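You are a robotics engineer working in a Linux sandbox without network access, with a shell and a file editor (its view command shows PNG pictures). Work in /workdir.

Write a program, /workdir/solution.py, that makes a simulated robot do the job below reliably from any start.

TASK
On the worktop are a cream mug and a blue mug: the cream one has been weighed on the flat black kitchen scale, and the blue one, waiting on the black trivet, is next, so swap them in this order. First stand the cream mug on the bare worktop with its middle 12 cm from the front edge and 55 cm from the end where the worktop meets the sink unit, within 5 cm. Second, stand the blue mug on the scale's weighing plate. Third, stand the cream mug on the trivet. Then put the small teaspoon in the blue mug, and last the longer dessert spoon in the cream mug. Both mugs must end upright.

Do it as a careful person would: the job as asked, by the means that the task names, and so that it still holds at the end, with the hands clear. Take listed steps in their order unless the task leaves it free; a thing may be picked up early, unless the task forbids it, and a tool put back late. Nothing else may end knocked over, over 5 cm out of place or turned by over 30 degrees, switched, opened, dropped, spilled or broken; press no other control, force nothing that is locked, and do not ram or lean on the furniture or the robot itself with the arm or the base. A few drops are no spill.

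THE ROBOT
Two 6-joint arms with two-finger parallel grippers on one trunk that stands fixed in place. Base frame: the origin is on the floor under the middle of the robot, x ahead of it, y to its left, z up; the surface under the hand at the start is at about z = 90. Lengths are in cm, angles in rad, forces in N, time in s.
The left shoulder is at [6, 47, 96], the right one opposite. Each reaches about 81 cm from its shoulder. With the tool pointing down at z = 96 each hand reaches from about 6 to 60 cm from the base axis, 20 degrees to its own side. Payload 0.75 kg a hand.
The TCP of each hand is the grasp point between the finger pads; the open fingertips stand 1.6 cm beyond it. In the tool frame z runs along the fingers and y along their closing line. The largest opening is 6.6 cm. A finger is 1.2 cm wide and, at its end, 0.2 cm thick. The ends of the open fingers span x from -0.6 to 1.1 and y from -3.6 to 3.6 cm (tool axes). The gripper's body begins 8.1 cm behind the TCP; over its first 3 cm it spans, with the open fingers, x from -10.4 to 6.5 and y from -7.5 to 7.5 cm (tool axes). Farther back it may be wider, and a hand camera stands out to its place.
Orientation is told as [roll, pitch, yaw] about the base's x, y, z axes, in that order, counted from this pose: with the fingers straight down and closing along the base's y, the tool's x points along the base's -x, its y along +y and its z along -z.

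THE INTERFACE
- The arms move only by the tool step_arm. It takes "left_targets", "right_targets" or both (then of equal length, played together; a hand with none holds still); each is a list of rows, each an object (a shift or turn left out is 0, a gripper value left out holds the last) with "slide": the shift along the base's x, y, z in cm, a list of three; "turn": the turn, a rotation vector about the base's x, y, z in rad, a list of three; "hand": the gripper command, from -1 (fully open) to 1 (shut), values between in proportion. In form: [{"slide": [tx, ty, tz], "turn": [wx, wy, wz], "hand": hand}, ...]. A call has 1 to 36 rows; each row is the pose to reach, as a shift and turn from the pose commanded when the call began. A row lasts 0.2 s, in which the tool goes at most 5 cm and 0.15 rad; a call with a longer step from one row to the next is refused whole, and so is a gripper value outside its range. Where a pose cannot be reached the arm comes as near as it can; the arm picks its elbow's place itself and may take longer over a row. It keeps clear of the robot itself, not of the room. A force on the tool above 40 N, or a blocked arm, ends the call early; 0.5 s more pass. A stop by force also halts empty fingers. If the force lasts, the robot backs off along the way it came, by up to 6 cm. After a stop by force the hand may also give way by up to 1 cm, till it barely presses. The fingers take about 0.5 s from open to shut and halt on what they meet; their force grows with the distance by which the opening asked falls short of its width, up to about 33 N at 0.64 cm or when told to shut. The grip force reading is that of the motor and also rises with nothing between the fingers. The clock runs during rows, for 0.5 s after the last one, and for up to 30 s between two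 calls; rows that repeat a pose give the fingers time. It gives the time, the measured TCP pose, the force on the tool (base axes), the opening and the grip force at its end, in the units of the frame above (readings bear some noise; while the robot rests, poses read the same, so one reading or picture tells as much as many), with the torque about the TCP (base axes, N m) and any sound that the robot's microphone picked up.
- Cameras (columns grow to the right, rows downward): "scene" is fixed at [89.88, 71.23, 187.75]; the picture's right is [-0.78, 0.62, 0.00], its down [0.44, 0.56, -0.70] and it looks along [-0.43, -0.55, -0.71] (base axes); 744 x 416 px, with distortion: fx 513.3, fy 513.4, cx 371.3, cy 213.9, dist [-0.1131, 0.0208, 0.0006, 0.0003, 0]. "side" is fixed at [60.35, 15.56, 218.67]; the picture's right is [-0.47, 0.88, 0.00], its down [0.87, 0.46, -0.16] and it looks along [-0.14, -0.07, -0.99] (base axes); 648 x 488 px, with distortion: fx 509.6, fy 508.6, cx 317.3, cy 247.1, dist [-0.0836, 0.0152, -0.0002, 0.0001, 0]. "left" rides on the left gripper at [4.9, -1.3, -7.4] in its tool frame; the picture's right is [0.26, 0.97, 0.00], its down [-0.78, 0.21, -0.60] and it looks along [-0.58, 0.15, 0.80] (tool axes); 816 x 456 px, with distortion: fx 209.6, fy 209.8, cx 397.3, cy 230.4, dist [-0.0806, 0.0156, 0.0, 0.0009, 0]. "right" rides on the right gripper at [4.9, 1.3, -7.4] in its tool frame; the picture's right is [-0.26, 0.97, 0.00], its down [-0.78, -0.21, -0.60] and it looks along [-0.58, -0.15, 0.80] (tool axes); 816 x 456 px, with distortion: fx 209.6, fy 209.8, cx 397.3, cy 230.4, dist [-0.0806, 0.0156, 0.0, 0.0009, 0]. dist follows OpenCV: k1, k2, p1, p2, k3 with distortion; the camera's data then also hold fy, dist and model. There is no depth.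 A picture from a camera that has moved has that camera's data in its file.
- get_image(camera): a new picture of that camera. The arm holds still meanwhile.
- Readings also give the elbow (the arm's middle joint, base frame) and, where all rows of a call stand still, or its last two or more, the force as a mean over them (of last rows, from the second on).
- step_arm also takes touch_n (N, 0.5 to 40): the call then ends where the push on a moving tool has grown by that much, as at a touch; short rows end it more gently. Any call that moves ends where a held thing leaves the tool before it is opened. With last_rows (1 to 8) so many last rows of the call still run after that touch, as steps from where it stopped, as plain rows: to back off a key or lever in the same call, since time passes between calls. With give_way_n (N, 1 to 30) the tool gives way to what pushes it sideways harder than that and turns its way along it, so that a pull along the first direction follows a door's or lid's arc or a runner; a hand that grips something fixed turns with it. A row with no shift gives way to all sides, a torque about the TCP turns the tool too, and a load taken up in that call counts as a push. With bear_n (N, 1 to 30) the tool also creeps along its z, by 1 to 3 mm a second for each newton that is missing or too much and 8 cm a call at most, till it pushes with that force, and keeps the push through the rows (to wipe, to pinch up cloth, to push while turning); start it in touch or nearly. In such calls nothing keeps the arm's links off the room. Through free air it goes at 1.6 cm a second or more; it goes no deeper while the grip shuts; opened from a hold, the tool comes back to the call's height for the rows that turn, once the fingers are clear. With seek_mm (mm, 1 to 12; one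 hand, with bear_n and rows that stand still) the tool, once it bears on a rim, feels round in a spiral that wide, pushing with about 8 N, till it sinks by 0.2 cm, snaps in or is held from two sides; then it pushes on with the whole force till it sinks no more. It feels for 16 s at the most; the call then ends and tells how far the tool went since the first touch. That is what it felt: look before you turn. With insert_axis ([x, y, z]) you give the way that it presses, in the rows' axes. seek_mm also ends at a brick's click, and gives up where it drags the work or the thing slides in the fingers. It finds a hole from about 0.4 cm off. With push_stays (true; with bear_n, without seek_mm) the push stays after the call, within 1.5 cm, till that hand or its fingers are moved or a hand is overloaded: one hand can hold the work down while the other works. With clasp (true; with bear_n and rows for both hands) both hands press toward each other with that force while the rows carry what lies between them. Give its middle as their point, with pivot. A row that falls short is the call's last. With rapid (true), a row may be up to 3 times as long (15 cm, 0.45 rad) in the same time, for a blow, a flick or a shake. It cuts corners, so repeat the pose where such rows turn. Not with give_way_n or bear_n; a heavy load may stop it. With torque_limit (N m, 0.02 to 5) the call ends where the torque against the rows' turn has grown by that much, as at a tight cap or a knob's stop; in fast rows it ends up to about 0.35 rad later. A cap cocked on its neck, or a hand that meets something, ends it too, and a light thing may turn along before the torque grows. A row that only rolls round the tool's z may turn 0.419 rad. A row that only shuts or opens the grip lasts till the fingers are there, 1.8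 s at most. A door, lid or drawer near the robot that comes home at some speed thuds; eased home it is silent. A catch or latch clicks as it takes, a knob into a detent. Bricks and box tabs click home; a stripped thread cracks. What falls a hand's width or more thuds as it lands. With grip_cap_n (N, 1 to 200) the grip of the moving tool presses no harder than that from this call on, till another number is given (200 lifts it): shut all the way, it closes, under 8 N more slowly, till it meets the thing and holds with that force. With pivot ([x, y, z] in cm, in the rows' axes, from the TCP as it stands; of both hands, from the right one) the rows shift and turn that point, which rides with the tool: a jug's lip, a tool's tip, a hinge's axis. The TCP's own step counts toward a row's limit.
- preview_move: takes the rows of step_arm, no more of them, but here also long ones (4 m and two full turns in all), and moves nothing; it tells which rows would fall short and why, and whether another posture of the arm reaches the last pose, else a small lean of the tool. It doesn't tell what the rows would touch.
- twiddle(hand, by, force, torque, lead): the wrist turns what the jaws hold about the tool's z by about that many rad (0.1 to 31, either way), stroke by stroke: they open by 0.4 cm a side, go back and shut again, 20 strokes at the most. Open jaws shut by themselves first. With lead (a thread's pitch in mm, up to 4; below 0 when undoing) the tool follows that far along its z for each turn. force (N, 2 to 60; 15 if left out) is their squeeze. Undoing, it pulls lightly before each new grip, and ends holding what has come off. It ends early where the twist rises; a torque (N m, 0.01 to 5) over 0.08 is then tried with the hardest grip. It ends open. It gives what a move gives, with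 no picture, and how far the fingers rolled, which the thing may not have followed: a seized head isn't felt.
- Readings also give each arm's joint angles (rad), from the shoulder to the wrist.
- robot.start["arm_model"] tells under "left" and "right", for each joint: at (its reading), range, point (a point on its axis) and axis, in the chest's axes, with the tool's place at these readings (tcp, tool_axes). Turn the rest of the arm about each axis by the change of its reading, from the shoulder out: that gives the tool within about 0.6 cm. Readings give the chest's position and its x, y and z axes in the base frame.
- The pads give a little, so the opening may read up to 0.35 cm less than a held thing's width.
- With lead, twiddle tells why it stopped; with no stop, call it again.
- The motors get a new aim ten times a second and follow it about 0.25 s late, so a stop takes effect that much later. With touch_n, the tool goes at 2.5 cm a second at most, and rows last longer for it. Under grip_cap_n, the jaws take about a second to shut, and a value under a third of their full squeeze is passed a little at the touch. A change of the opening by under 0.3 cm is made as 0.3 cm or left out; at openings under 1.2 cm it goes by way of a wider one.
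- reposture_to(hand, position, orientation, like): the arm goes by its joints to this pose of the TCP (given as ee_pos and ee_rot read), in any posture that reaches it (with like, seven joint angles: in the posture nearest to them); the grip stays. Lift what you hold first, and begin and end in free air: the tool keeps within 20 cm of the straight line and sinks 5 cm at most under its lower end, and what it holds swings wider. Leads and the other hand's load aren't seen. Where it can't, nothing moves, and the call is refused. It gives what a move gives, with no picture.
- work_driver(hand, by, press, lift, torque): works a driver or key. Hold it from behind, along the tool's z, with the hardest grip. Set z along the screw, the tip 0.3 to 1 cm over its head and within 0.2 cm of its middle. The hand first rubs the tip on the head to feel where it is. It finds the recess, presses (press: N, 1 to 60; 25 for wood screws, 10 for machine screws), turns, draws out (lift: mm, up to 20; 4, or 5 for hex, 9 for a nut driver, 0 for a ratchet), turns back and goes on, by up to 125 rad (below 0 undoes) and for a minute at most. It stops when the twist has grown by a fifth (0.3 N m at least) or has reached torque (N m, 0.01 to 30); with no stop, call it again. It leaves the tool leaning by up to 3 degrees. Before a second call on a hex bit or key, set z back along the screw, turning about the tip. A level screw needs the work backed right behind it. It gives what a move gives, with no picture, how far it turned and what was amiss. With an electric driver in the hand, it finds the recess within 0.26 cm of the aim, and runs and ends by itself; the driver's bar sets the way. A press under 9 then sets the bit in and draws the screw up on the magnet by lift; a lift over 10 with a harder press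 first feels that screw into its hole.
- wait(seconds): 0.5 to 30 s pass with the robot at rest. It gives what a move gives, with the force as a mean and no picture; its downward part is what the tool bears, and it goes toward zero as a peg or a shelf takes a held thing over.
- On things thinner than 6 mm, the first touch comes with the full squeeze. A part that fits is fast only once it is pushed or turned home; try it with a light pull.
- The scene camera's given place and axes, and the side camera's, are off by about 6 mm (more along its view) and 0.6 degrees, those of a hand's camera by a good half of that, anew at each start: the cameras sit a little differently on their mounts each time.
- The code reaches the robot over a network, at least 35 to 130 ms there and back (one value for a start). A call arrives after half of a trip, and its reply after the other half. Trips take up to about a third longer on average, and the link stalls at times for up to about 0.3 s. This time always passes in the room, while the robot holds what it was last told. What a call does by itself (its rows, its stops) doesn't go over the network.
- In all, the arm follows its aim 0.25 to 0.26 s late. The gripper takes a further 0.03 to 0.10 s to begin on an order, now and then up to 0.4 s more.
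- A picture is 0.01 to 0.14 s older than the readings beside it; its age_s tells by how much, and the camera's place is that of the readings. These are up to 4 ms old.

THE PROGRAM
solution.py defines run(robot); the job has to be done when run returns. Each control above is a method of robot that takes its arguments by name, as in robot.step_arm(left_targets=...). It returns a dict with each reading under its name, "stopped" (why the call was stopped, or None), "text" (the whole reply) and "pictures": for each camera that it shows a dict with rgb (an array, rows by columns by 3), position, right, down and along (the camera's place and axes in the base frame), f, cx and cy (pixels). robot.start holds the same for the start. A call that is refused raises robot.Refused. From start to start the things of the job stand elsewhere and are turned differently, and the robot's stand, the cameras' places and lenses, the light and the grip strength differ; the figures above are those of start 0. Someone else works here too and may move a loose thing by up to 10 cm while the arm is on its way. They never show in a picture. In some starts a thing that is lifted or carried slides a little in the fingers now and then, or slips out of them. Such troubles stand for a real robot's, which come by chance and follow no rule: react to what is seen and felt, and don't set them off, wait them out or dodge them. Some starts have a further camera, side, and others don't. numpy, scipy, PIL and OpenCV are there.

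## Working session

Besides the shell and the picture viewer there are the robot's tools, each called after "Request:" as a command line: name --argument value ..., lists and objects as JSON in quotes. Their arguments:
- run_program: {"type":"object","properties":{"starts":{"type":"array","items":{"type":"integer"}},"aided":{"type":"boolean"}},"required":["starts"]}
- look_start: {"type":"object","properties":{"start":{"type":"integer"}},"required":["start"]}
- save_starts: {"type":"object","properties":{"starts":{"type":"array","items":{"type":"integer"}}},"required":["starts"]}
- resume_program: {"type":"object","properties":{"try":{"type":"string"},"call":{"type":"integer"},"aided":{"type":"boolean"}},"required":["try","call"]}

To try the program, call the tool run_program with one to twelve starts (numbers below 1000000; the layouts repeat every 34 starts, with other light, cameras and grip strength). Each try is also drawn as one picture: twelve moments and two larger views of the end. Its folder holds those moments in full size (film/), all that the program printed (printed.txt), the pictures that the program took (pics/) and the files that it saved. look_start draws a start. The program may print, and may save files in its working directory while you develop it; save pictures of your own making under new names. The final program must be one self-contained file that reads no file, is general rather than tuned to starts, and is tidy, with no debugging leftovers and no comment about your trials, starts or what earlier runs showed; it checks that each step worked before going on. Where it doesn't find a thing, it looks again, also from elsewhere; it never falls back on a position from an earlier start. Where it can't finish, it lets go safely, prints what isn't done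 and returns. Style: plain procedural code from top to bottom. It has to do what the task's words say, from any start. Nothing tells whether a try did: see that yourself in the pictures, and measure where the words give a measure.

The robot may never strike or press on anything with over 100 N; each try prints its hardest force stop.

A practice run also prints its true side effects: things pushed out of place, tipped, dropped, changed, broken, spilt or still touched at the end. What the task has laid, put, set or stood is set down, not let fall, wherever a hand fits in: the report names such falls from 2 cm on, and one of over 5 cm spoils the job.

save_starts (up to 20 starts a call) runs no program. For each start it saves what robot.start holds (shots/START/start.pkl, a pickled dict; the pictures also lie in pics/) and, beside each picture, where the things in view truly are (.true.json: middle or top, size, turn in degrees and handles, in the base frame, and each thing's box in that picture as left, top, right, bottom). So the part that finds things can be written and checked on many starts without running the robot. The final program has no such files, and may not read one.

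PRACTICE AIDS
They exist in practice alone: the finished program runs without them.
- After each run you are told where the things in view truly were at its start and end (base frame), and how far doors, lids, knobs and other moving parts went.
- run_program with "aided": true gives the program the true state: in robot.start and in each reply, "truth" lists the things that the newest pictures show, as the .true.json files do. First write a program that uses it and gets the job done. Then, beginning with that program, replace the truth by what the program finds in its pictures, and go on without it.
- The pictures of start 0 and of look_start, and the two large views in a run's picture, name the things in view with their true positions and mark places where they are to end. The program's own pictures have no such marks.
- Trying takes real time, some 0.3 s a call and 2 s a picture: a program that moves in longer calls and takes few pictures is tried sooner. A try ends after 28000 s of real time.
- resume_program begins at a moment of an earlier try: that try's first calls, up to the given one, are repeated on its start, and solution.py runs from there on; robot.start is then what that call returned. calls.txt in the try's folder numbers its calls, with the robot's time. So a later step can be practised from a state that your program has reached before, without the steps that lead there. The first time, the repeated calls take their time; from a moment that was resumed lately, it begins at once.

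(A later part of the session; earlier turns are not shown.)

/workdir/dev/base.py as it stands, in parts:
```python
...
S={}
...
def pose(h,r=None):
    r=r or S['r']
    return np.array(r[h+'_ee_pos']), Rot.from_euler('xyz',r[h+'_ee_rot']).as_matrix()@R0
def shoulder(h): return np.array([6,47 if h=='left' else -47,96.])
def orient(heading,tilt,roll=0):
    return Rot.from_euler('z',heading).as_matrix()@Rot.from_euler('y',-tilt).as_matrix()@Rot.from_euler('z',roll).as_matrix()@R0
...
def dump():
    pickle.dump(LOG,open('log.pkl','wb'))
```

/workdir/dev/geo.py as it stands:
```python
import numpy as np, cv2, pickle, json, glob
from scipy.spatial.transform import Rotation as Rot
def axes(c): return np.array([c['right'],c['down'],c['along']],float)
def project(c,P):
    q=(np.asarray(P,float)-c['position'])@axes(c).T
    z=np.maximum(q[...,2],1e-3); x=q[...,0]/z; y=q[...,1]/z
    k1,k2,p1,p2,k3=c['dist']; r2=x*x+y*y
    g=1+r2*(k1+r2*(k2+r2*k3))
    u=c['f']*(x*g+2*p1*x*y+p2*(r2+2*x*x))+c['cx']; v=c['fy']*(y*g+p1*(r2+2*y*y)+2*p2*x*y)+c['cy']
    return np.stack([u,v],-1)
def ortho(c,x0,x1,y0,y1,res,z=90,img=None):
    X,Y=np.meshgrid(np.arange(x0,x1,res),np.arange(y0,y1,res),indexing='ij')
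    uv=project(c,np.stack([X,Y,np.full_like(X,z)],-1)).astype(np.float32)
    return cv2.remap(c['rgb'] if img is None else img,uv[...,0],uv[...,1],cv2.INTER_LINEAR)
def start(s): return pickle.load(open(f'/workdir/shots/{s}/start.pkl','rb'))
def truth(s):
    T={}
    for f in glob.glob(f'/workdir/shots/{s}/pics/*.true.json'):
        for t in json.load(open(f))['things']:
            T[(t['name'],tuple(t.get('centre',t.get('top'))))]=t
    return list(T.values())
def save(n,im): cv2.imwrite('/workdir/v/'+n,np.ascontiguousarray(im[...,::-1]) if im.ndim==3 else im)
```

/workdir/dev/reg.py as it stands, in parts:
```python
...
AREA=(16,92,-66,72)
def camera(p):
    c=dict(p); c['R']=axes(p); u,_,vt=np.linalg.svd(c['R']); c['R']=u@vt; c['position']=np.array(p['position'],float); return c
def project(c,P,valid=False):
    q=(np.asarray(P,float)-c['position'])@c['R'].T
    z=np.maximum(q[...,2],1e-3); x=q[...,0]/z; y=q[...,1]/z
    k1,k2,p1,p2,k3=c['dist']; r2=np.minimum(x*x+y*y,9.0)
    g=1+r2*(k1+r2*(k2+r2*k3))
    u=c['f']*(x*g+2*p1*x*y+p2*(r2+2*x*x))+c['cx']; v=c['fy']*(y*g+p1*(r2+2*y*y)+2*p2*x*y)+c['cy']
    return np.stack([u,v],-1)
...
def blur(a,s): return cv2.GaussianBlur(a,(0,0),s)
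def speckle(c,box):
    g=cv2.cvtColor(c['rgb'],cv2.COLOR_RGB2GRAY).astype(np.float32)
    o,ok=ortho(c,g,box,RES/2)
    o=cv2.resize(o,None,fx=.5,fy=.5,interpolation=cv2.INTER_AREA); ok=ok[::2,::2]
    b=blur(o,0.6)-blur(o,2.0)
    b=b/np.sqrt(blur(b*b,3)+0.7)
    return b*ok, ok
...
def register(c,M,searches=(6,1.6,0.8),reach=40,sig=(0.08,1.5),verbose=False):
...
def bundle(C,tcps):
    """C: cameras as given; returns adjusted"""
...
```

```bash
cd /workdir; cat > dev/kin.py <<'E'
import numpy as np
from scipy.spatial.transform import Rotation as Rot
J6=[0,1,3,4,5,6]
def fk(model,chest,q):
    R=np.eye(3); t=np.zeros(3); axes=[]; pts=[]
    for j,a in zip(J6,q):
        ax=np.array(model['axis'][j]); ax=ax/np.linalg.norm(ax); p=np.array(model['point'][j])
        axes.append(R@ax); pts.append(R@p+t+chest)
        Rj=Rot.from_rotvec(ax*(a-model['at'][j])).as_matrix()
        t=t+R@(p-Rj@p); R=R@Rj
    return R@np.array(model['tcp'])+t+chest,R@np.array(model['tool_axes']).T,np.array(axes),np.array(pts)
E
cat > dev/an2.py <<'E'
import sys,time; sys.path.insert(0,'/workdir/dev')
from reg import *
from kin import *
np.set_printoptions(linewidth=200,suppress=True)
R0=np.diag([-1.0,1.0,-1.0])
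out={}
for run in sys.argv[1:]:
  L=pickle.load(open(run+'/log.pkl','rb'))
  st=L[0][1]; C={k:camera(p) for k,p in st['pictures'].items()}
  D,X,rms=bundle(C,{k:np.array(st[k+'_ee_pos']) for k in('left','right')})
  M,_=speckle(D['side'],AREA); obs={'left':[],'right':[]}
  for t,r in L:
    if 'left_ee_pos' in r: last=r
    for h,p in r.get('pictures',{}).items():
        if h not in('left','right'): continue
        c=camera(p); g=register(c,M); tcp=np.array(last[h+'_ee_pos']); Rt=Rot.from_euler('xyz',last[h+'_ee_rot']).as_matrix()@R0
        if g is None or g['n']<15: print('fail',h,tcp); continue
        e=g['position']+Rot.from_rotvec(g['x'][:3]).apply(tcp-c['position'])-tcp
        q=np.array(last[h+'_joint angles'])[J6]
        obs[h].append(dict(q=q,tcp=tcp,Rt=Rt,w=g['x'][:3],e=e,n=g['n'],F=last[h+'_ft_force']))
  out[run]=(st['arm_model'],obs)
pickle.dump(out,open('/workdir/dev/obs.pkl','wb'))
E
python3 dev/an2.py runs/005_start{0,4,5}; cat > dev/an3.py <<'E'
import sys,pickle; sys.path.insert(0,'/workdir/dev')
from kin import *
np.set_printoptions(linewidth=200,suppress=True)
out=pickle.load(open('/workdir/dev/obs.pkl','rb'))
for ir,(run,(am,obs)) in enumerate(out.items()):
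  for h in obs:
    A=[];b=[];fe=[]
    for o in obs[h]:
        p,R,ax,pt=fk(am[h],np.array([0,0,96.]),o['q']); fe.append(np.r_[p-o['tcp'],np.degrees(Rot.from_matrix(R@o['Rt'].T).as_rotvec())])
        Jw=ax.T; Jv=np.cross(ax,p-pt).T
        Z=np.zeros((3,3)); I=np.eye(3)
        a=np.block([[Jw*57.3/3,R*57.3/3,Z,Z],[Jv,Z,R,I]])
        A.append(a); b.append(np.r_[o['w']*57.3/3,o['e']])
    A=np.vstack(A); b=np.concatenate(b)
    sig=np.r_[[0.05]*6,[0.006]*3,[0.3]*3,[0.2]*3]
    x=np.linalg.solve(A.T@A/0.01+np.diag(1/sig**2),A.T@b/0.01)
    res=(b-A@x).reshape(-1,6); res[:,:3]*=3
    print(run,h,'dq',np.degrees(x[:6]).round(2),'mount',np.degrees(x[6:9]).round(2),x[9:12].round(2),'map',x[12:].round(2),'rms',res.std(0).round(2),'fk err',np.abs(fe).max(0).round(2))
    if ir==1:
        for o,r in zip(obs[h],res): print('   ',o['q'].round(1),o['n'],np.degrees(o['w']).round(1),o['e'].round(2),'res',r.round(2))
E
python3 dev/an3.py
```

```text
fail right [ 42.89  -3.06 113.66]
runs/005_start0 left dq [ 0.91  0.55 -0.37 -3.17  0.19 -3.03] mount [-0.58 -0.22  0.04] [ 0.45  0.02 -0.18] map [ 0.08 -0.34 -0.06] rms [0.11 0.08 0.15 0.05 0.05 0.04] fk err [0.05 0.06 0.1  0.14 0.16 0.15]
runs/005_start0 right dq [ 0.28 -0.16  0.01 -0.81 -0.49 -2.47] mount [ 0.38 -0.45 -0.04] [-0.1  -0.35  0.12] map [ 0.05  0.26 -0.08] rms [0.07 0.07 0.03 0.05 0.05 0.03] fk err [0.05 0.06 0.13 0.1  0.14 0.15]
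runs/005_start4 left dq [ 0.73 -0.2   0.08 -1.17 -2.21  3.11] mount [-0.    0.07 -0.04] [-0.15  0.14 -0.08] map [-0.66 -0.09 -0.15] rms [0.09 0.09 0.21 0.04 0.06 0.05] fk err [0.05 0.04 0.1  0.14 0.17 0.15]
    [ 0.  -0.3  1.6 -0.   1.9  0. ] 87 [ 1.  -2.3  2.9] [0.13 0.12 0.06] res [-0.16 -0.05  0.11 -0.06 -0.01  0.09]
    [ 0.3 -0.1  1.2 -0.   2.   0. ] 157 [ 0.1 -2.5  2.9] [ 0.13 -0.26  0.05] res [-0.16 -0.01  0.08 -0.04  0.    0.04]
    [ 0.4 -0.1  1.9 -0.   1.4 -0. ] 110 [ 0.1 -2.5  2.3] [ 0.18 -0.3   0.05] res [-0.17  0.03  0.12 -0.03 -0.03  0.04]
    [ 0.4 -0.1  1.9 -0.   1.3  1.4] 66 [ 0.1 -2.7  2.2] [-0.05 -0.17  0.01] res [-0.14 -0.16  0.07 -0.02 -0.02  0.  ]
    [ 0.4 -0.1  1.9 -0.   1.3  2.8] 72 [ 0.2 -2.8  2.1] [-0.2  -0.33  0.01] res [-0.07 -0.15 -0.05 -0.01  0.03  0.01]
    [ 0.3 -0.1  1.7  0.   1.5  0. ] 122 [ 0.3 -2.5  2.5] [ 0.19 -0.27  0.01] res [-0.16  0.02  0.13 -0.01 -0.03  0.05]
    [ 0.3 -0.1  1.9  0.   1.4 -1.4] 123 [ 0.4 -2.5  2.3] [ 0.07 -0.51 -0.  ] res [-0.04 -0.02  0.09 -0.06 -0.01  0.01]
    [ 0.3 -0.1  1.9  0.   1.4 -2.8] 71 [ 0.3 -2.7  2.3] [-0.16 -0.46 -0.02] res [-0.03 -0.07  0.11 -0.02  0.01 -0.02]
    [ 0.4 -0.   1.4 -0.   1.8 -1.1] 126 [ 0.1 -2.6  2.7] [ 0.12 -0.58 -0.01] res [-0.08  0.04  0.07  0.   -0.02 -0.01]
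    [ 0.7  0.4  0.8 -0.   2.  -0. ] 172 [-0.7 -2.4  2.9] [-0.02 -0.67 -0.  ] res [-0.12  0.11  0.05  0.02  0.02 -0.05]
    [0.8 0.2 1.2 0.  1.4 0. ] 115 [-1.6 -1.7  2.5] [-0.16 -0.73  0.34] res [-0.06 -0.03  0.03 -0.01 -0.04 -0.  ]
    [0.8 0.1 1.4 0.  0.9 0. ] 58 [-2.3 -1.   1.7] [-0.35 -0.62  0.61] res [-0.06 -0.04 -0.06  0.03  0.02 -0.02]
    [ 0.9  0.2  1.4  0.   0.6 -0. ] 37 [-2.6 -0.5  1.1] [-0.73 -0.64  0.79] res [ 0.08 -0.13  0.1  -0.03 -0.05 -0.01]
    [ 0.8  0.5  0.9 -0.   0.7  0. ] 101 [-2.5 -0.7  1.2] [-0.66 -0.65  0.74] res [ 0.09 -0.1  -0.    0.02  0.04 -0.08]
    [ 0.6  0.4  0.9  0.   0.9 -0. ] 61 [-2.3 -1.1  1.5] [-0.5  -0.51  0.78] res [ 0.13 -0.05 -0.04  0.    0.07 -0.01]
    [ 0.6  0.3  1.  -0.1  0.9  1.6] 101 [-2.7 -1.3  1. ] [-0.67 -0.45  0.56] res [ 0.03 -0.12 -0.08  0.05  0.04 -0.04]
    [ 0.6  0.3  1.  -0.1  0.8  3. ] 212 [-2.7 -1.5  1.1] [-0.91 -0.69  0.48] res [ 0.08 -0.29  0.04 -0.02  0.02 -0.08]
    [ 0.6  0.2  1.5  0.  -0.1  2.9] 134 [-3.  -0.8 -1.7] [-1.42 -0.97  0.64] res [ 0.05 -0.01 -0.87 -0.07 -0.22  0.05]
    [0.6 0.6 0.9 0.1 0.1 2.9] 127 [-3.  -0.8 -0.7] [-1.29 -0.66  0.58] res [-0.04 -0.05 -0.3   0.03  0.08 -0.04]
    [0.6 0.2 1.3 0.1 0.5 1.5] 96 [-2.7 -0.8  0.6] [-0.69 -0.39  0.61] res [-0.01 -0.02 -0.07  0.12  0.06  0.02]
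    [ 0.6  0.1  1.2  0.1  1.2 -0. ] 90 [-2.  -1.4  2.1] [-0.32 -0.47  0.56] res [ 0.05 -0.21  0.01 -0.06  0.   -0.06]
    [ 0.2 -0.1  1.1  0.   2.1 -0. ] 117 [ 0.4 -2.5  3. ] [ 0.18 -0.1   0.1 ] res [-0.19 -0.1   0.04  0.    0.02  0.08]
runs/005_start4 right dq [ 0.55 -0.19  0.2  -1.79 -1.6  -2.02] mount [ 0.36  0.11 -0.03] [-0.31  0.22 -0.4 ] map [-0.73  0.23 -0.02] rms [0.22 0.23 0.12 0.09 0.07 0.06] fk err [0.05 0.05 0.09 0.13 0.14 0.13]
    [ 0.  -0.3  1.6  0.   1.9  0. ] 149 [-1.8 -1.   1.9] [0.33 0.12 0.44] res [ 0.21  0.48 -0.14  0.29  0.03  0.08]
    [ 0.4 -0.1  1.2 -0.   2.   0. ] 200 [-1.2 -2.3  1.8] [-0.08  0.49  0.37] res [ 0.14 -0.23 -0.08 -0.09  0.03 -0.01]
    [ 0.3 -0.1  1.9 -0.   1.3 -0. ] 126 [-1.3 -2.2  2.8] [-0.06  0.43  0.43] res [ 0.17 -0.1  -0.16 -0.07  0.01  0.03]
    [ 0.3 -0.1  1.9  0.   1.4 -1.4] 128 [-1.1 -2.5  2.8] [-0.56  0.38  0.41] res [ 0.01 -0.06 -0.18 -0.1   0.02  0.03]
    [ 0.3 -0.1  1.9  0.   1.4 -2.8] 87 [-0.7 -2.2  2.8] [-0.54 -0.11  0.38] res [-0.01  0.04 -0.16 -0.03  0.02  0.  ]
    [ 0.3 -0.1  1.7 -0.   1.5 -0. ] 149 [-1.3 -2.2  2.7] [-0.05  0.44  0.37] res [ 0.15 -0.12 -0.06 -0.08  0.03  0.01]
    [ 0.4 -0.1  1.9 -0.   1.4  1.4] 112 [-0.6 -1.2  2.7] [ 0.24 -0.09  0.48] res [ 0.56  0.47 -0.25  0.08 -0.05  0.09]
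    [ 0.4 -0.1  1.9 -0.   1.4  2.8] 76 [-0.6 -1.5  2.9] [-0.27 -0.29  0.33] res [ 0.14  0.39 -0.16  0.01 -0.02 -0.06]
    [ 0.4 -0.   1.4  0.   1.8  1.1] 161 [-0.6 -1.7  2.1] [0.32 0.06 0.38] res [ 0.48  0.23 -0.2   0.12 -0.1   0.01]
    [0.7 0.4 0.8 0.  1.9 0. ] 176 [-0.5 -2.5  2. ] [-0.2   0.79  0.33] res [ 0.07 -0.09 -0.01 -0.03 -0.01 -0.09]
    [ 0.8  0.2  1.1  0.   1.4 -0. ] 117 [-0.8 -3.2  2. ] [-0.42  0.74  0.61] res [ 0.07 -0.19 -0.03 -0.07  0.03 -0.05]
    [ 0.8  0.1  1.4 -0.   0.9  0. ] 48 [-1.3 -3.6  1.8] [-0.71  0.59  0.83] res [ 0.04 -0.21 -0.04 -0.05 -0.02 -0.03]
    [ 0.9  0.2  1.4  0.   0.6 -0. ] 42 [-1.3 -4.   1.2] [-1.03  0.5   0.89] res [-0.02 -0.21 -0.13 -0.   -0.04 -0.06]
    [ 0.8  0.5  0.9  0.   0.7 -0. ] 68 [-1.5 -3.8  1.2] [-0.98  0.47  0.91] res [ 0.02 -0.14 -0.03 -0.01 -0.14 -0.06]
    [ 0.6  0.4  0.9 -0.   0.9  0. ] 53 [-2.1 -3.5  1. ] [-0.88  0.51  0.96] res [-0.02 -0.23 -0.04 -0.04 -0.05 -0.01]
    [ 0.6  0.3  1.   0.1  0.8 -1.6] 76 [-2.  -3.7  0.8] [-1.14  0.42  0.59] res [-0.29 -0.09 -0.13  0.01  0.03  0.1 ]
    [ 0.6  0.3  1.   0.1  0.8 -3. ] 206 [-1.8 -3.7  1.1] [-0.9  -0.06  0.31] res [-0.15 -0.28 -0.25  0.02 -0.03 -0.05]
    [ 0.6  0.2  1.5  0.  -0.1 -3. ] 97 [-2.5 -3.8  1.4] [-1.48  0.58  0.21] res [-0.32 -0.14  0.33 -0.05  0.23 -0.01]
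    [ 0.6  0.6  0.9 -0.   0.1 -2.9] 105 [-2.3 -3.8  0.9] [-1.36  0.37  0.2 ] res [-0.17 -0.14  0.07  0.04 -0.   -0.04]
    [ 0.6  0.2  1.3 -0.1  0.5 -1.5] 69 [-2.3 -3.8  1.1] [-1.36  0.63  0.61] res [-0.31 -0.05 -0.14  0.04  0.03  0.12]
    [ 0.6  0.1  1.2 -0.1  1.2  0.1] 75 [-2.  -3.3  1.4] [-0.64  0.57  0.9 ] res [-0.06 -0.2  -0.01 -0.05  0.03 -0.01]
    [ 0.1 -0.1  1.1  0.   2.1 -0. ] 161 [-1.5 -2.1  1.7] [-0.08  0.34  0.4 ] res [ 0.15 -0.32 -0.03 -0.11  0.03  0.  ]
runs/005_start5 left dq [-0.98 -0.39  0.23  2.74 -0.24 -0.06] mount [ 0.02 -0.4   0.  ] [-0.25  0.07  0.12] map [-0.08  0.07 -0.04] rms [0.13 0.08 0.14 0.05 0.04 0.05] fk err [0.05 0.05 0.1  0.1  0.15 0.12]
runs/005_start5 right dq [-0.52 -0.07 -0.22  2.26  0.54  0.69] mount [-0.32  0.2   0.01] [0.36 0.28 0.09] map [ 0.32 -0.44  0.02] rms [0.08 0.12 0.11 0.06 0.03 0.04] fk err [0.06 0.07 0.1  0.12 0.14 0.09]
```

```bash
cd /workdir; cat >> dev/kin.py <<'E'
def ik(model,chest,p,R,q):
    q=np.array(q,float)
    for _ in range(30):
        p1,R1,ax,pt=fk(model,chest,q)
        e=np.r_[p-p1,20*Rot.from_matrix(R@R1.T).as_rotvec()]
        J=np.vstack([np.cross(ax,p1-pt).T,20*ax.T])
        q+=np.linalg.solve(J.T@J+0.05*np.eye(6),J.T@e)
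    return q
E
cat > dev/an4.py <<'E'
import sys,pickle; sys.path.insert(0,'/workdir/dev')
from kin import *
np.set_printoptions(linewidth=200,suppress=True)
exec(open('/workdir/dev/base.py').read())
chest=np.array([0,0,96.])
for run in sys.argv[1:]:
  L=pickle.load(open(run+'/log.pkl','rb')); st=L[0][1]; am=st['arm_model']
  moves=[r for t,r in L[1:] if 'left_ee_pos' in r]
  cmd={'left':(np.array([30,47,116.]),R0),'right':(np.array([30,-47,116.]),R0)}
  seq=[]
  for h,sg in (('left',-1),('right',1)):
    other='left' if h=='right' else 'right'; sh=shoulder(h)
    seq.append((other,np.array([28,sg*47,120.]),orient(0,0)))
    for a,d,z,tilt,roll in [(20,32,118,0,0),(20,32,100,0,0),(20,32,100,0,80),(20,32,100,0,160),(20,32,105,0,0),(20,32,100,0,-80),(20,32,100,0,-160),(25,34,112,0,-60),(40,45,112,0,0),(45,48,112,20,0),(45,52,112,40,0),(50,58,112,55,0),(45,66,112,55,0),(35,60,120,55,0),(35,60,120,60,90),(35,60,120,60,170),(35,62,120,90,170),(35,72,120,90,170),(35,60,120,70,90),(35,50,120,45,0),(10,30,120,0,0)]:
        a=np.radians(a)*sg
        seq.append((h,np.array([sh[0]+d*np.cos(a),sh[1]+d*np.sin(a),z]),orient(a,np.radians(tilt),np.radians(roll))))
  prev=st
  for (h,p,R),r in zip(seq,moves):
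    p0,Rc=pose(h,prev); cmd[h]=(cmd[h][0]+p-p0,R@Rc.T@cmd[h][1])
    q=np.array(r[h+'_joint angles'])[J6]; q0=np.array(prev[h+'_joint angles'])[J6]
    qc=ik(am[h],chest,*cmd[h],q)
    if h=='right': print(h[0],q.round(2),'moved',(q-q0).round(2),'cmd-q (mrad)',((qc-q)*1000).round(0),(cmd[h][0]-pose(h,r)[0]).round(2))
    prev=r
E
python3 dev/an4.py runs/005_start{0,4}
```

```text
r [ 0.   -0.34  1.45 -0.    2.04  0.  ] moved [ 0.    0.   -0.14 -0.    0.14  0.  ] cmd-q (mrad) [ -2. -17. -12.  -0.   4.  -6.] [-0.42 -0.09  0.67]
r [ 0.35 -0.06  1.24 -0.    1.97  0.01] moved [ 0.35  0.28 -0.2  -0.   -0.07  0.01] cmd-q (mrad) [ -2.   0. -11.  -1.  -4. -15.] [ 0.16 -0.04  0.36]
r [ 0.35 -0.12  1.89 -0.    1.35 -0.  ] moved [-0.   -0.05  0.65  0.   -0.62 -0.02] cmd-q (mrad) [ -6.   2.   0.   1.  -4. -13.] [ 0.16 -0.15 -0.05]
r [ 0.34 -0.1   1.9   0.    1.35 -1.4 ] moved [-0.01  0.01  0.    0.   -0.   -1.4 ] cmd-q (mrad) [ -3.  -0.  -2.   0.   1. -11.] [ 0.04 -0.1   0.04]
r [ 0.35 -0.1   1.9  -0.    1.36 -2.79] moved [ 0.    0.    0.   -0.    0.01 -1.39] cmd-q (mrad) [ -1.  -9.   1.   2.  -6. -12.] [0.04 0.06 0.28]
r [ 0.35 -0.1   1.75 -0.    1.54 -0.01] moved [ 0.01  0.   -0.15 -0.    0.18  2.78] cmd-q (mrad) [  1. -20. -16.  -3.   7.   2.] [ 0.02 -0.03  1.08]
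r [ 0.36 -0.1   1.86 -0.03  1.4   1.42] moved [ 0.01 -0.    0.12 -0.03 -0.14  1.43] cmd-q (mrad) [ -1. -14.   5.   3.  -9.  -5.] [-0.05  0.06  0.33]
r [ 0.37 -0.1   1.88 -0.02  1.37  2.8 ] moved [ 0.    0.    0.02  0.01 -0.03  1.38] cmd-q (mrad) [ -5. -14.   9.   3. -13.   2.] [-0.01 -0.06  0.22]
r [ 0.42 -0.04  1.43  0.02  1.77  1.05] moved [ 0.05  0.06 -0.46  0.04  0.4  -1.75] cmd-q (mrad) [  2.   4. -17.   3.   6.  -9.] [0.08 0.2  0.38]
r [ 0.69  0.41  0.79  0.01  1.96 -0.  ] moved [ 0.27  0.46 -0.64 -0.01  0.18 -1.05] cmd-q (mrad) [ 3. -6. -7. -0. -2. -9.] [-0.07  0.07  0.47]
r [ 0.78  0.23  1.14  0.    1.44 -0.01] moved [ 0.09 -0.18  0.35 -0.01 -0.51 -0.  ] cmd-q (mrad) [  3. -36.   1.  -4.  -6.  -3.] [-0.37 -0.27  1.72]
r [ 0.79  0.11  1.39 -0.01  0.94  0.  ] moved [ 0.   -0.12  0.25 -0.01 -0.5   0.01] cmd-q (mrad) [  2. -34.  -0.   2.  -6.  -4.] [-0.41 -0.26  1.83]
r [ 0.87  0.16  1.41 -0.    0.58  0.  ] moved [ 0.09  0.05  0.02  0.01 -0.36 -0.  ] cmd-q (mrad) [  1.   2.  -4.   3. -11.  -5.] [0.02 0.21 0.26]
r [ 0.79  0.52  0.94  0.    0.74 -0.01] moved [-0.08  0.35 -0.47  0.01  0.15 -0.01] cmd-q (mrad) [ -2.   2. -29.  -2.  11.   2.] [ 0.18 -0.05  1.  ]
r [ 0.62  0.37  0.93 -0.    0.92  0.  ] moved [-0.17 -0.15 -0.01 -0.01  0.19  0.01] cmd-q (mrad) [ -8. -43. -13.   2.   7.  -5.] [-0.62 -1.    3.12]
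r [ 0.58  0.29  1.    0.11  0.85 -1.66] moved [-0.04 -0.08  0.07  0.11 -0.07 -1.66] cmd-q (mrad) [ -3. -41.   3.  -1.  -7.  -2.] [-0.78 -0.64  2.43]
r [ 0.59  0.28  1.04  0.08  0.81 -3.03] moved [ 0.01 -0.01  0.04 -0.03 -0.04 -1.37] cmd-q (mrad) [  2. -41.   9.   8. -14. -12.] [-0.88 -0.39  2.36]
r [ 0.61  0.2   1.49 -0.01 -0.13 -2.97] moved [ 0.03 -0.08  0.45 -0.09 -0.94  0.06] cmd-q (mrad) [  2. -18.   4.  -8. -20.   7.] [-0.5  -0.15  1.28]
r [ 0.61  0.59  0.9   0.02  0.07 -2.99] moved [ 0.    0.39 -0.59  0.03  0.2  -0.02] cmd-q (mrad) [  0.   0. -20. -24.  -2.  23.] [-0.09 -0.04  1.13]
r [ 0.62  0.22  1.27 -0.06  0.47 -1.51] moved [ 0.01 -0.37  0.38 -0.08  0.4   1.48] cmd-q (mrad) [ -0. -38.  -1. -16.  -4.  16.] [-0.64 -0.65  2.5 ]
r [ 0.64  0.07  1.18 -0.06  1.16  0.04] moved [ 0.01 -0.15 -0.1   0.    0.69  1.55] cmd-q (mrad) [ -3. -29. -24.  -2.  10.   4.] [-0.49 -0.63  2.31]
r [ 0.16 -0.07  1.12  0.    2.07 -0.01] moved [-0.48 -0.14 -0.05  0.07  0.91 -0.05] cmd-q (mrad) [  3. -26. -10.  -5.  10.  -0.] [-0.78 -0.15  0.97]
r [-0.   -0.34  1.46  0.    2.04  0.  ] moved [-0.   -0.   -0.13  0.    0.14 -0.  ] cmd-q (mrad) [  0. -11. -22.  -3.  13.  -7.] [-0.4  -0.04  0.87]
r [ 0.35 -0.06  1.23 -0.    1.98  0.  ] moved [ 0.36  0.29 -0.22 -0.01 -0.07  0.  ] cmd-q (mrad) [ -3.   2. -15.   3.   1. -11.] [ 0.18 -0.04  0.32]
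r [ 0.35 -0.11  1.89 -0.    1.35 -0.  ] moved [-0.01 -0.05  0.66  0.   -0.63 -0.01] cmd-q (mrad) [ -2.  -3.  -0.   5.   7. -12.] [-0.12  0.02  0.14]
r [ 0.35 -0.11  1.89  0.01  1.37 -1.4 ] moved [ 0.    0.    0.    0.01  0.02 -1.4 ] cmd-q (mrad) [ 5.  0. -2. -9. -5.  1.] [0.15 0.04 0.07]
r [ 0.35 -0.11  1.89  0.01  1.36 -2.79] moved [ 0.    0.    0.    0.   -0.01 -1.39] cmd-q (mrad) [ -2.  -3.   1.  -3. -18. -11.] [ 0.31 -0.    0.  ]
r [ 0.35 -0.11  1.75 -0.    1.53 -0.01] moved [ 0.    0.   -0.15 -0.01  0.17  2.78] cmd-q (mrad) [ -1.  -2. -18.   1.   7.   0.] [0.24 0.08 0.59]
r [ 0.36 -0.11  1.87 -0.02  1.38  1.42] moved [ 0.01  0.    0.12 -0.01 -0.15  1.43] cmd-q (mrad) [ -5.   1.   5.   5. -13. -10.] [ 0.13 -0.02 -0.22]
r [ 0.35 -0.1   1.89 -0.01  1.35  2.79] moved [-0.01  0.01  0.02  0.01 -0.03  1.37] cmd-q (mrad) [ -1.  -7.   8.   3. -14.   0.] [-0.02  0.02 -0.07]
r [ 0.43 -0.05  1.44  0.01  1.77  1.05] moved [ 0.08  0.05 -0.45  0.01  0.41 -1.74] cmd-q (mrad) [  0.   5. -15.   4.  -0. -10.] [0.22 0.2  0.23]
r [0.69 0.41 0.8  0.01 1.94 0.  ] moved [ 0.26  0.46 -0.64  0.    0.18 -1.05] cmd-q (mrad) [  1.  -1. -13.   1.   4. -10.] [-0.04  0.02  0.43]
r [ 0.79  0.24  1.14  0.    1.45 -0.01] moved [ 0.09 -0.17  0.34 -0.01 -0.49 -0.01] cmd-q (mrad) [ -0. -38.  -1.  -3.  -1.  -4.] [-0.36 -0.39  1.88]
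r [ 0.79  0.11  1.39 -0.    0.95  0.  ] moved [ 0.   -0.13  0.25 -0.01 -0.5   0.01] cmd-q (mrad) [ -1. -37.   1.   0.  -8.  -5.] [-0.33 -0.41  2.01]
r [ 0.86  0.16  1.42  0.01  0.57 -0.01] moved [ 0.07  0.04  0.03  0.02 -0.37 -0.02] cmd-q (mrad) [ 11.   2.  -6. -15.  -3.  11.] [-0.27  0.37  0.23]
r [ 0.79  0.51  0.94  0.    0.74 -0.  ] moved [-0.07  0.36 -0.48 -0.01  0.17  0.01] cmd-q (mrad) [  3.   2. -30. -11.  12.   5.] [0.02 0.1  1.09]
r [ 0.62  0.36  0.94 -0.02  0.9   0.01] moved [-0.17 -0.16  0.01 -0.02  0.16  0.02] cmd-q (mrad) [ -5. -35. -26.   5.  27.  -8.] [-0.73 -0.79  2.85]
r [ 0.59  0.29  1.01  0.08  0.85 -1.63] moved [-0.03 -0.07  0.06  0.1  -0.05 -1.64] cmd-q (mrad) [  2. -42.  -1. -12.  -7.   3.] [-0.81 -0.61  2.63]
r [ 0.59  0.28  1.04  0.09  0.82 -3.04] moved [ 0.   -0.01  0.03  0.01 -0.03 -1.41] cmd-q (mrad) [ -0. -45.   8.   2. -15. -12.] [-0.83 -0.53  2.53]
r [ 0.61  0.2   1.48  0.01 -0.13 -2.99] moved [ 0.03 -0.08  0.45 -0.08 -0.94  0.05] cmd-q (mrad) [ -1. -21.   5. -14. -22.  14.] [-0.43 -0.38  1.48]
r [ 0.61  0.57  0.93 -0.03  0.06 -2.94] moved [-0.01  0.37 -0.56 -0.04  0.19  0.05] cmd-q (mrad) [  3.  16. -52.  77.   5. -75.] [0.03 0.39 1.23]
r [ 0.63  0.24  1.26 -0.09  0.46 -1.48] moved [ 0.03 -0.34  0.33 -0.06  0.4   1.46] cmd-q (mrad) [ -0. -41.  -1. -15.   0.  20.] [-0.76 -0.69  2.58]
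r [ 0.64  0.08  1.17 -0.07  1.17  0.05] moved [ 0.01 -0.16 -0.09  0.02  0.71  1.54] cmd-q (mrad) [ -9. -39. -13.   7.   5.  -6.] [-0.65 -0.83  2.38]
r [ 0.14 -0.07  1.11  0.01  2.09 -0.02] moved [-0.5  -0.15 -0.06  0.08  0.92 -0.07] cmd-q (mrad) [  7. -32.   3.  -5.  -2.   1.] [-0.8  -0.01  0.9 ]
```

```bash
cd /workdir; sed -i 's/^    if h==.right.: print.*$/    pp,RR,ax,pt=fk(am[h],chest,q); tau=np.cross(ax,(pp-pt)\/100)@r[h+"_ft_force"]+ax@r[h+"_torque"]; DATA.append((run,h,q,qc-q,tau,pp-shoulder(h),pt-shoulder(h)))/; s/^chest=.*/&; DATA=[]/' dev/an4.py; cat >> dev/an4.py <<'E'
from PIL import Image, ImageDraw
W=Image.new('RGB',(1500,900),'white'); d=ImageDraw.Draw(W)
for j in range(6):
    ox,oy=250+500*(j%3),225+450*(j//3)
    d.line([ox-240,oy,ox+240,oy],fill='gray'); d.line([ox,oy-210,ox,oy+210],fill='gray')
    T=np.array([x[4][j] for x in DATA]); sc=200/np.abs(T).max(); d.text((ox-240,oy-210),f'j{j} x: lag +-50mrad, y: tau max {np.abs(T).max():.2f}',fill='black')
    for x in DATA:
        col=['red','green','blue'][sys.argv[1:].index(x[0])]
        u,v=ox+x[3][j]*4800,oy-x[4][j]*sc
        (d.ellipse if x[1]=='left' else d.rectangle)([u-2,v-2,u+2,v+2],outline=col)
W.save('/workdir/v/a.png')
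for j in (1,2,4):
    r=np.array([np.hypot(*x[5][:2])-np.hypot(*x[6][j][:2])*np.sign(x[6][j][0]+1e-6) for x in DATA]); T=np.array([x[4][j] for x in DATA]); l=np.array([x[3][j] for x in DATA])
    A=np.c_[T,r,np.ones(len(r))]; c=np.linalg.lstsq(A,l*1000,rcond=None)[0]; print(j,c,(A@c-l*1000).std())
E
python3 dev/an4.py runs/005_start{0,4,5}
```

```text
1 [-1.22493299 -0.39817416  2.92499827] 15.75101865130448
2 [-2.28942092 -0.39111683  6.59343408] 8.596131622464917
4 [ 1.30181006 -0.06525741 -1.05082049] 8.975700584281594
```

View /workdir/v/a.png

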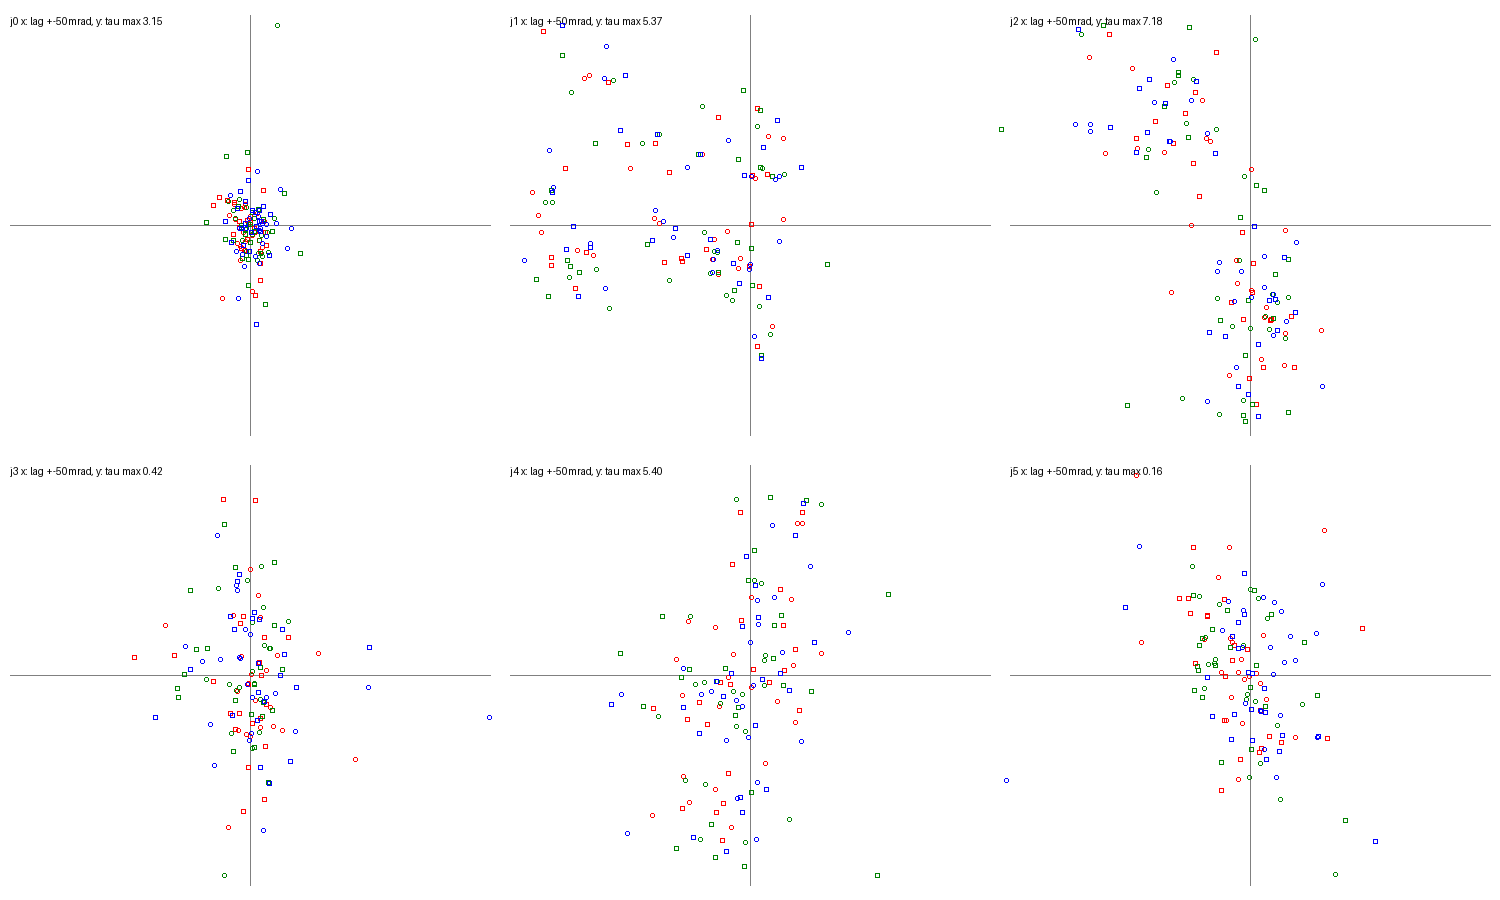

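```bash
cd /workdir; python3 - <<'E'
s=open('dev/an4.py').read()
s=s[:s.index('from PIL')]
s=s.replace("    p0,Rc=pose(h,prev);","    old=cmd[h]; p0,Rc=pose(h,prev);")
s=s.replace("    pp,RR,ax","    rv=Rot.from_matrix(cmd[h][1]@old[1].T).as_rotvec(); qb=ik(am[h],chest,old[0]*.2+cmd[h][0]*.8,Rot.from_rotvec(rv*.8).as_matrix()@old[1],qc); tau=qc-qb\n    pp,RR,ax").replace('tau=np.cross(ax,(pp-pt)/100)@r[h+"_ft_force"]+ax@r[h+"_torque"]; ','').replace("pt-shoulder(h)))","pt-shoulder(h),q-q0))")
s+='''
def rad(x,v):
    u=x[5][:2]/np.linalg.norm(x[5][:2]); return v[:2]@u
for j in range(6):
  for sg in (-1,1):
    D=[x for x in DATA if x[4][j]*sg>0.012 and x[7][j]*sg>0.06 and abs(x[2][4])>0.3]
    if len(D)<4: continue
    l=np.array([x[3][j] for x in D])*1000*1.0
    k={1:1,2:2,4:4}.get(j,None)
    if k is None: print(j,sg,len(D),l.mean().round(1),l.std().round(1)); continue
    A=np.array([[1,(rad(x,x[5])+rad(x,x[6][4]))/2-rad(x,x[6][k])] for x in D])
    c=np.linalg.lstsq(A,l,rcond=None)[0]; print(j,sg,len(D),c.round(2),(A@c-l).std().round(1),l.std().round(1),A[:,1].min().round(),A[:,1].max().round())
'''
open('dev/an5.py','w').write(s)
E
python3 dev/an5.py runs/005_start{0,4,5}
```

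```text
0 -1 21 -1.4 3.6
0 1 29 1.1 3.2
1 -1 33 [ 0.48 -0.75] 3.8 7.3 22.0 53.0
1 1 21 [ 6.92 -0.11] 4.6 4.8 32.0 58.0
2 -1 39 [13.64 -1.04] 7.3 8.3 27.0 38.0
2 1 35 [ 2.17 -0.03] 5.2 5.2 26.0 39.0
3 -1 5 2.8 4.8
4 -1 30 [-5.22  0.4 ] 4.9 5.1 -0.0 8.0
4 1 54 [5.07 0.08] 7.1 7.1 -0.0 9.0
5 -1 34 -5.1 7.9
5 1 33 4.6 7.8
```

```bash
cd /workdir; python3 - <<'E'
import sys; sys.path.insert(0,'dev')
from reg import *
R0=np.diag([-1.0,1.0,-1.0])
rows=[]
for run in ('0','4','5'):
  L=pickle.load(open(f'runs/005_start{run}/log.pkl','rb')); seen={}
  row=[]
  for t,r in L:
    if 'left_ee_pos' in r: last=r
    for h,p in r.get('pictures',{}).items():
        if h not in('left','right'): continue
        seen[h]=seen.get(h,0)+1
        if seen[h]!=4: continue
        c=camera(p); tcp=np.array(last[h+'_ee_pos']); Rt=Rot.from_euler('xyz',last[h+'_ee_rot']).as_matrix()@R0
        print(h,(Rt.T@(c['position']-tcp)).round(2),(c['R']@Rt).round(3).tolist())
        for sg in (-1,1):
            P=np.array([[x,sg*y,z] for x,y,z in ((0.6,3.3,1.6),(-0.6,3.3,1.6),(0.6,3.5,1.6),(0.6,3.3,0),(-0.6,3.3,0))])@Rt.T+tcp
            uv=project(c,P); o=(uv[0]-[35,20]).astype(int)
            im=cv2.resize((255*(p['rgb'][o[1]:o[1]+70,o[0]:o[0]+70]/255)**0.6).astype(np.uint8),None,fx=6,fy=6,interpolation=cv2.INTER_CUBIC)
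            for u in uv: cv2.circle(im,tuple(((u-o+.5)*6).astype(int).tolist()),3,(255,0,0),-1)
            row.append(im)
  rows.append(np.hstack(row))
save('a.png',np.vstack(rows))
E
```

```text
left [ 4.85 -1.29 -7.44] [[0.255, 0.967, -0.0], [-0.776, 0.205, -0.597], [-0.577, 0.152, 0.803]]
right [ 4.89  1.29 -7.24] [[-0.255, 0.967, 0.0], [-0.777, -0.205, -0.596], [-0.576, -0.152, 0.803]]
left [ 4.85 -1.26 -7.47] [[0.256, 0.967, -0.001], [-0.777, 0.205, -0.595], [-0.575, 0.153, 0.803]]
right [ 4.87  1.27 -7.26] [[-0.255, 0.967, -0.001], [-0.776, -0.205, -0.597], [-0.577, -0.152, 0.803]]
left [ 4.86 -1.26 -7.47] [[0.257, 0.966, 0.0], [-0.776, 0.206, -0.596], [-0.577, 0.153, 0.803]]
right [ 4.84  1.26 -7.19] [[-0.249, 0.968, -0.003], [-0.777, -0.202, -0.597], [-0.579, -0.146, 0.802]]
```

View /workdir/v/a.png

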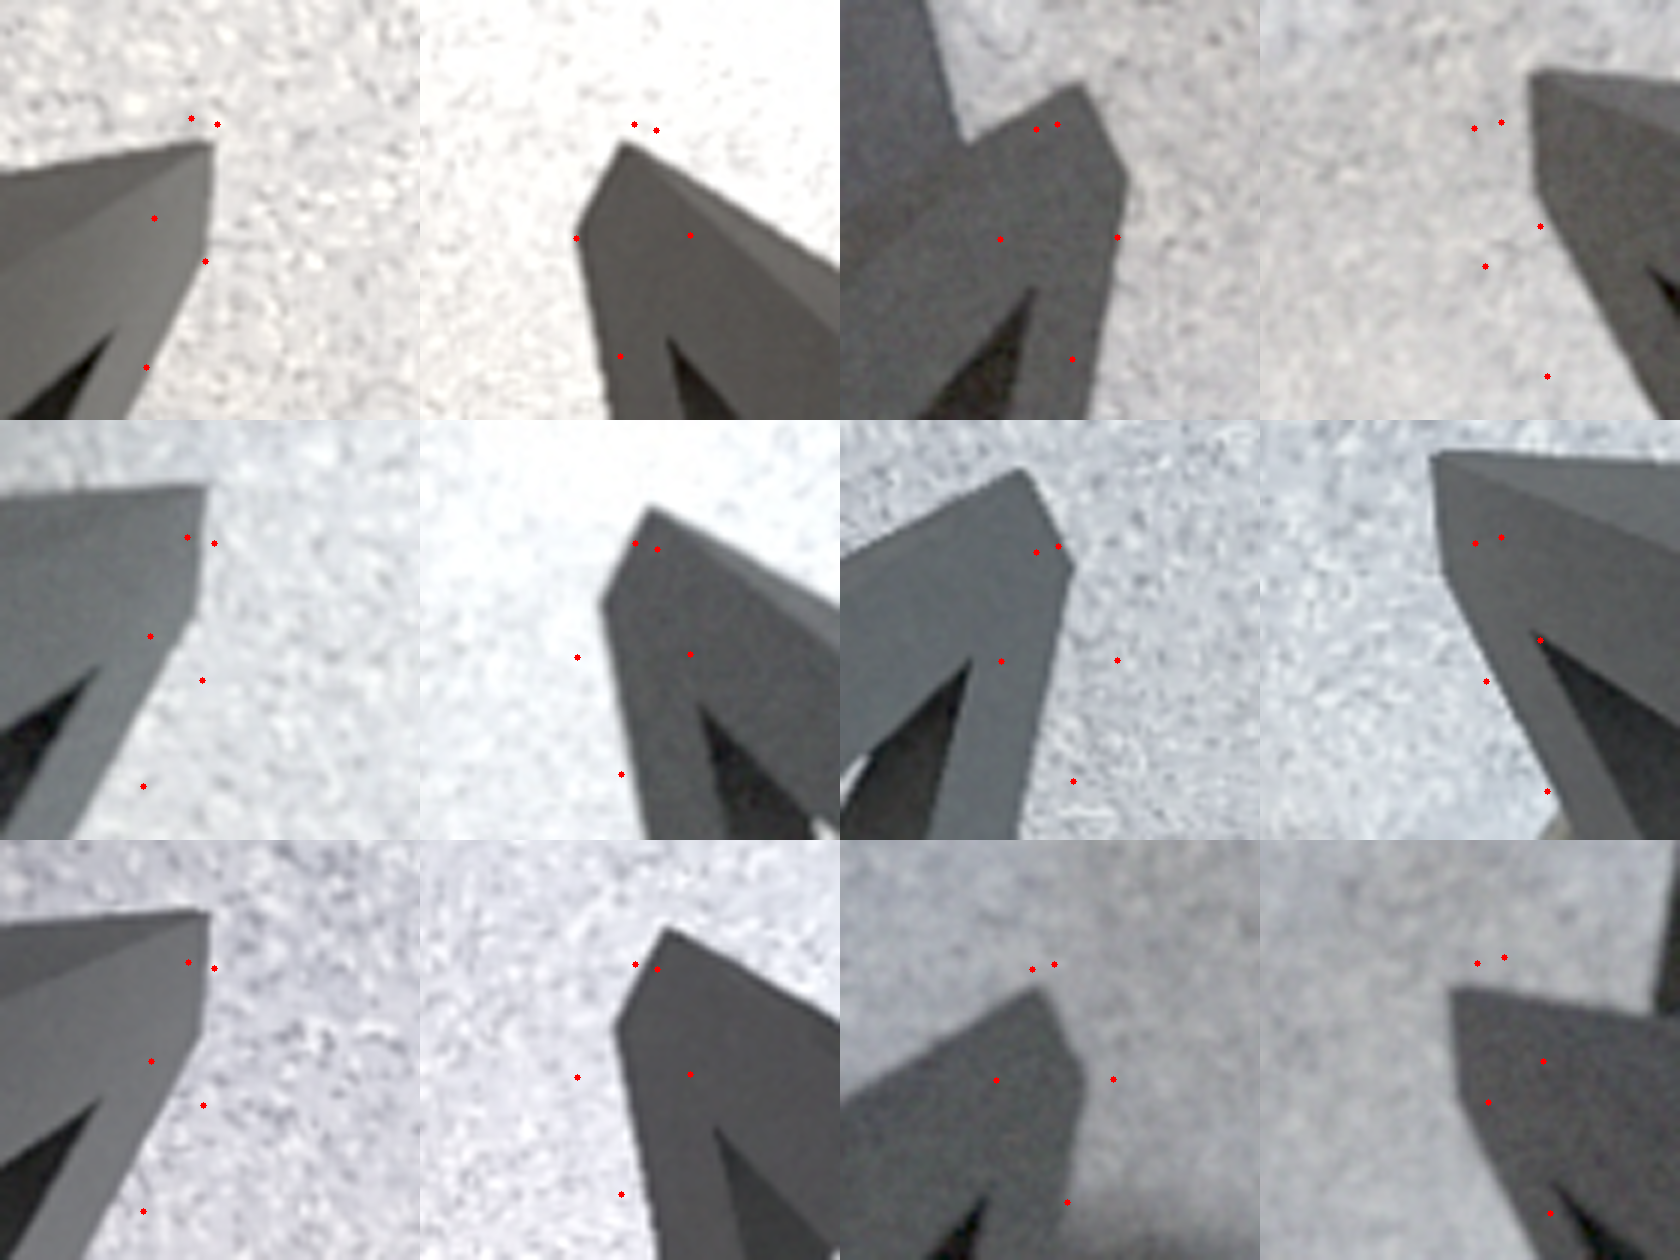

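```bash
cd /workdir; cat > dev/tip.py <<'E'
import sys; sys.path.insert(0,'dev')
from reg import *
from scipy.optimize import minimize
R0=np.diag([-1.0,1.0,-1.0])
def sample(img,uv):
    sh=uv.shape[:-1]; m=uv.reshape(-1,sh[-1],2).astype(np.float32)
    return cv2.remap(img,m[...,0],m[...,1],cv2.INTER_LINEAR,borderMode=cv2.BORDER_REPLICATE).reshape(*sh,*img.shape[2:])
def search(score,x,sd,n=300,rounds=8,shrink=0.55):
    rng=np.random.default_rng(0); x=np.array(x,float); sd=np.array(sd,float)
    for _ in range(rounds):
        X=x+sd*rng.standard_normal((n,len(x))); X[0]=x; s=score(X); x=X[np.argmax(s)]; sd=sd*shrink
    return x,s.max()
def outline(g):
    return np.array([[g[0],g[1],-0.5],[g[2],g[3],1.6],[g[4],3.3,1.6],[g[5],3.3,-0.5]])
def tipscore(c,Rt,tcp,gray,g,T):
    tot=0
    for sg in(-1,1):
        uv=project(c,((outline(g)*[1,sg,1])[None]-T[:,None])@Rt.T+tcp)
        for k in range(3):
            d=uv[:,k+1]-uv[:,k]; n=sg*np.stack([-d[:,1],d[:,0]],-1)/np.linalg.norm(d,axis=1)[:,None]
            p=uv[:,k,None]+d[:,None]*np.linspace(.08,.92,10)[None,:,None]
            tot=tot+np.tanh((sample(gray,p+n[:,None])-sample(gray,p-n[:,None]))/1.0).mean(1)
    return tot/6
data=[]
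for s in range(40):
    st=start(s)
    for h in('left','right'):
        c=camera(st['pictures'][h]); tcp=np.array(st[h+'_ee_pos']); Rt=Rot.from_euler('xyz',st[h+'_ee_rot']).as_matrix()@R0
        gray=blur(np.log(cv2.cvtColor(c['rgb'],cv2.COLOR_RGB2GRAY).astype(np.float32)+8),0.8)
        data.append((c,Rt,tcp,gray))
g=np.array([0.9,4.3,0.6,3.4,-0.6,-0.8])
for it in range(4):
    res=[search(lambda T:tipscore(*d,g,T),[0,0,0],[.35]*3,n=500) for d in data]
    T=np.array([r[0] for r in res]); S=np.array([r[1] for r in res]); good=S>np.median(S)*0.9
    print(it,g.round(2),good.sum(),np.sort(S)[[0,10,40,70]].round(2),T[good].mean(0).round(2),T[good].std(0).round(2),'L',T[::2][good[::2]].mean(0).round(2),'R',T[1::2][good[1::2]].mean(0).round(2))
    idx=np.flatnonzero(good)[:30]
    g=minimize(lambda g:-sum(tipscore(*data[i],g,T[i][None])[0] for i in idx),g,method='Nelder-Mead',options=dict(maxfev=250,initial_simplex=np.vstack([g,g+0.12*np.eye(6)]))).x
for s in (0,4,5): print(s,T[2*s].round(2),S[2*s].round(2),T[2*s+1].round(2),S[2*s+1].round(2))
E
python3 dev/tip.py
```

```text
0 [ 0.9  4.3  0.6  3.4 -0.6 -0.8] 55 [0.15 0.29 0.4  0.47] [-0.31  0.01 -0.14] [0.27 0.2  0.35] L [-0.29  0.04 -0.05] R [-0.35 -0.04 -0.29]
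1 [ 0.94  4.32  0.52  3.33 -0.45 -0.82] 56 [0.17 0.34 0.47 0.56] [-0.33  0.02 -0.1 ] [0.27 0.2  0.35] L [-0.31  0.05 -0.03] R [-0.37 -0.05 -0.25]
2 [ 0.94  4.32  0.52  3.33 -0.45 -0.82] 56 [0.17 0.34 0.47 0.56] [-0.33  0.02 -0.1 ] [0.27 0.2  0.35] L [-0.31  0.05 -0.03] R [-0.37 -0.05 -0.24]
3 [ 0.94  4.32  0.52  3.33 -0.45 -0.82] 56 [0.17 0.34 0.47 0.56] [-0.33  0.02 -0.11] [0.27 0.2  0.35] L [-0.31  0.05 -0.03] R [-0.37 -0.05 -0.24]
0 [ 0.1   0.03 -0.07] 0.63 [-0.39 -0.36  0.06] 0.46
4 [-0.52  0.13 -0.03] 0.51 [-0.72  0.2  -0.49] 0.5
5 [-0.55  0.04  0.14] 0.57 [ 0.05  0.28 -0.01] 0.52
```

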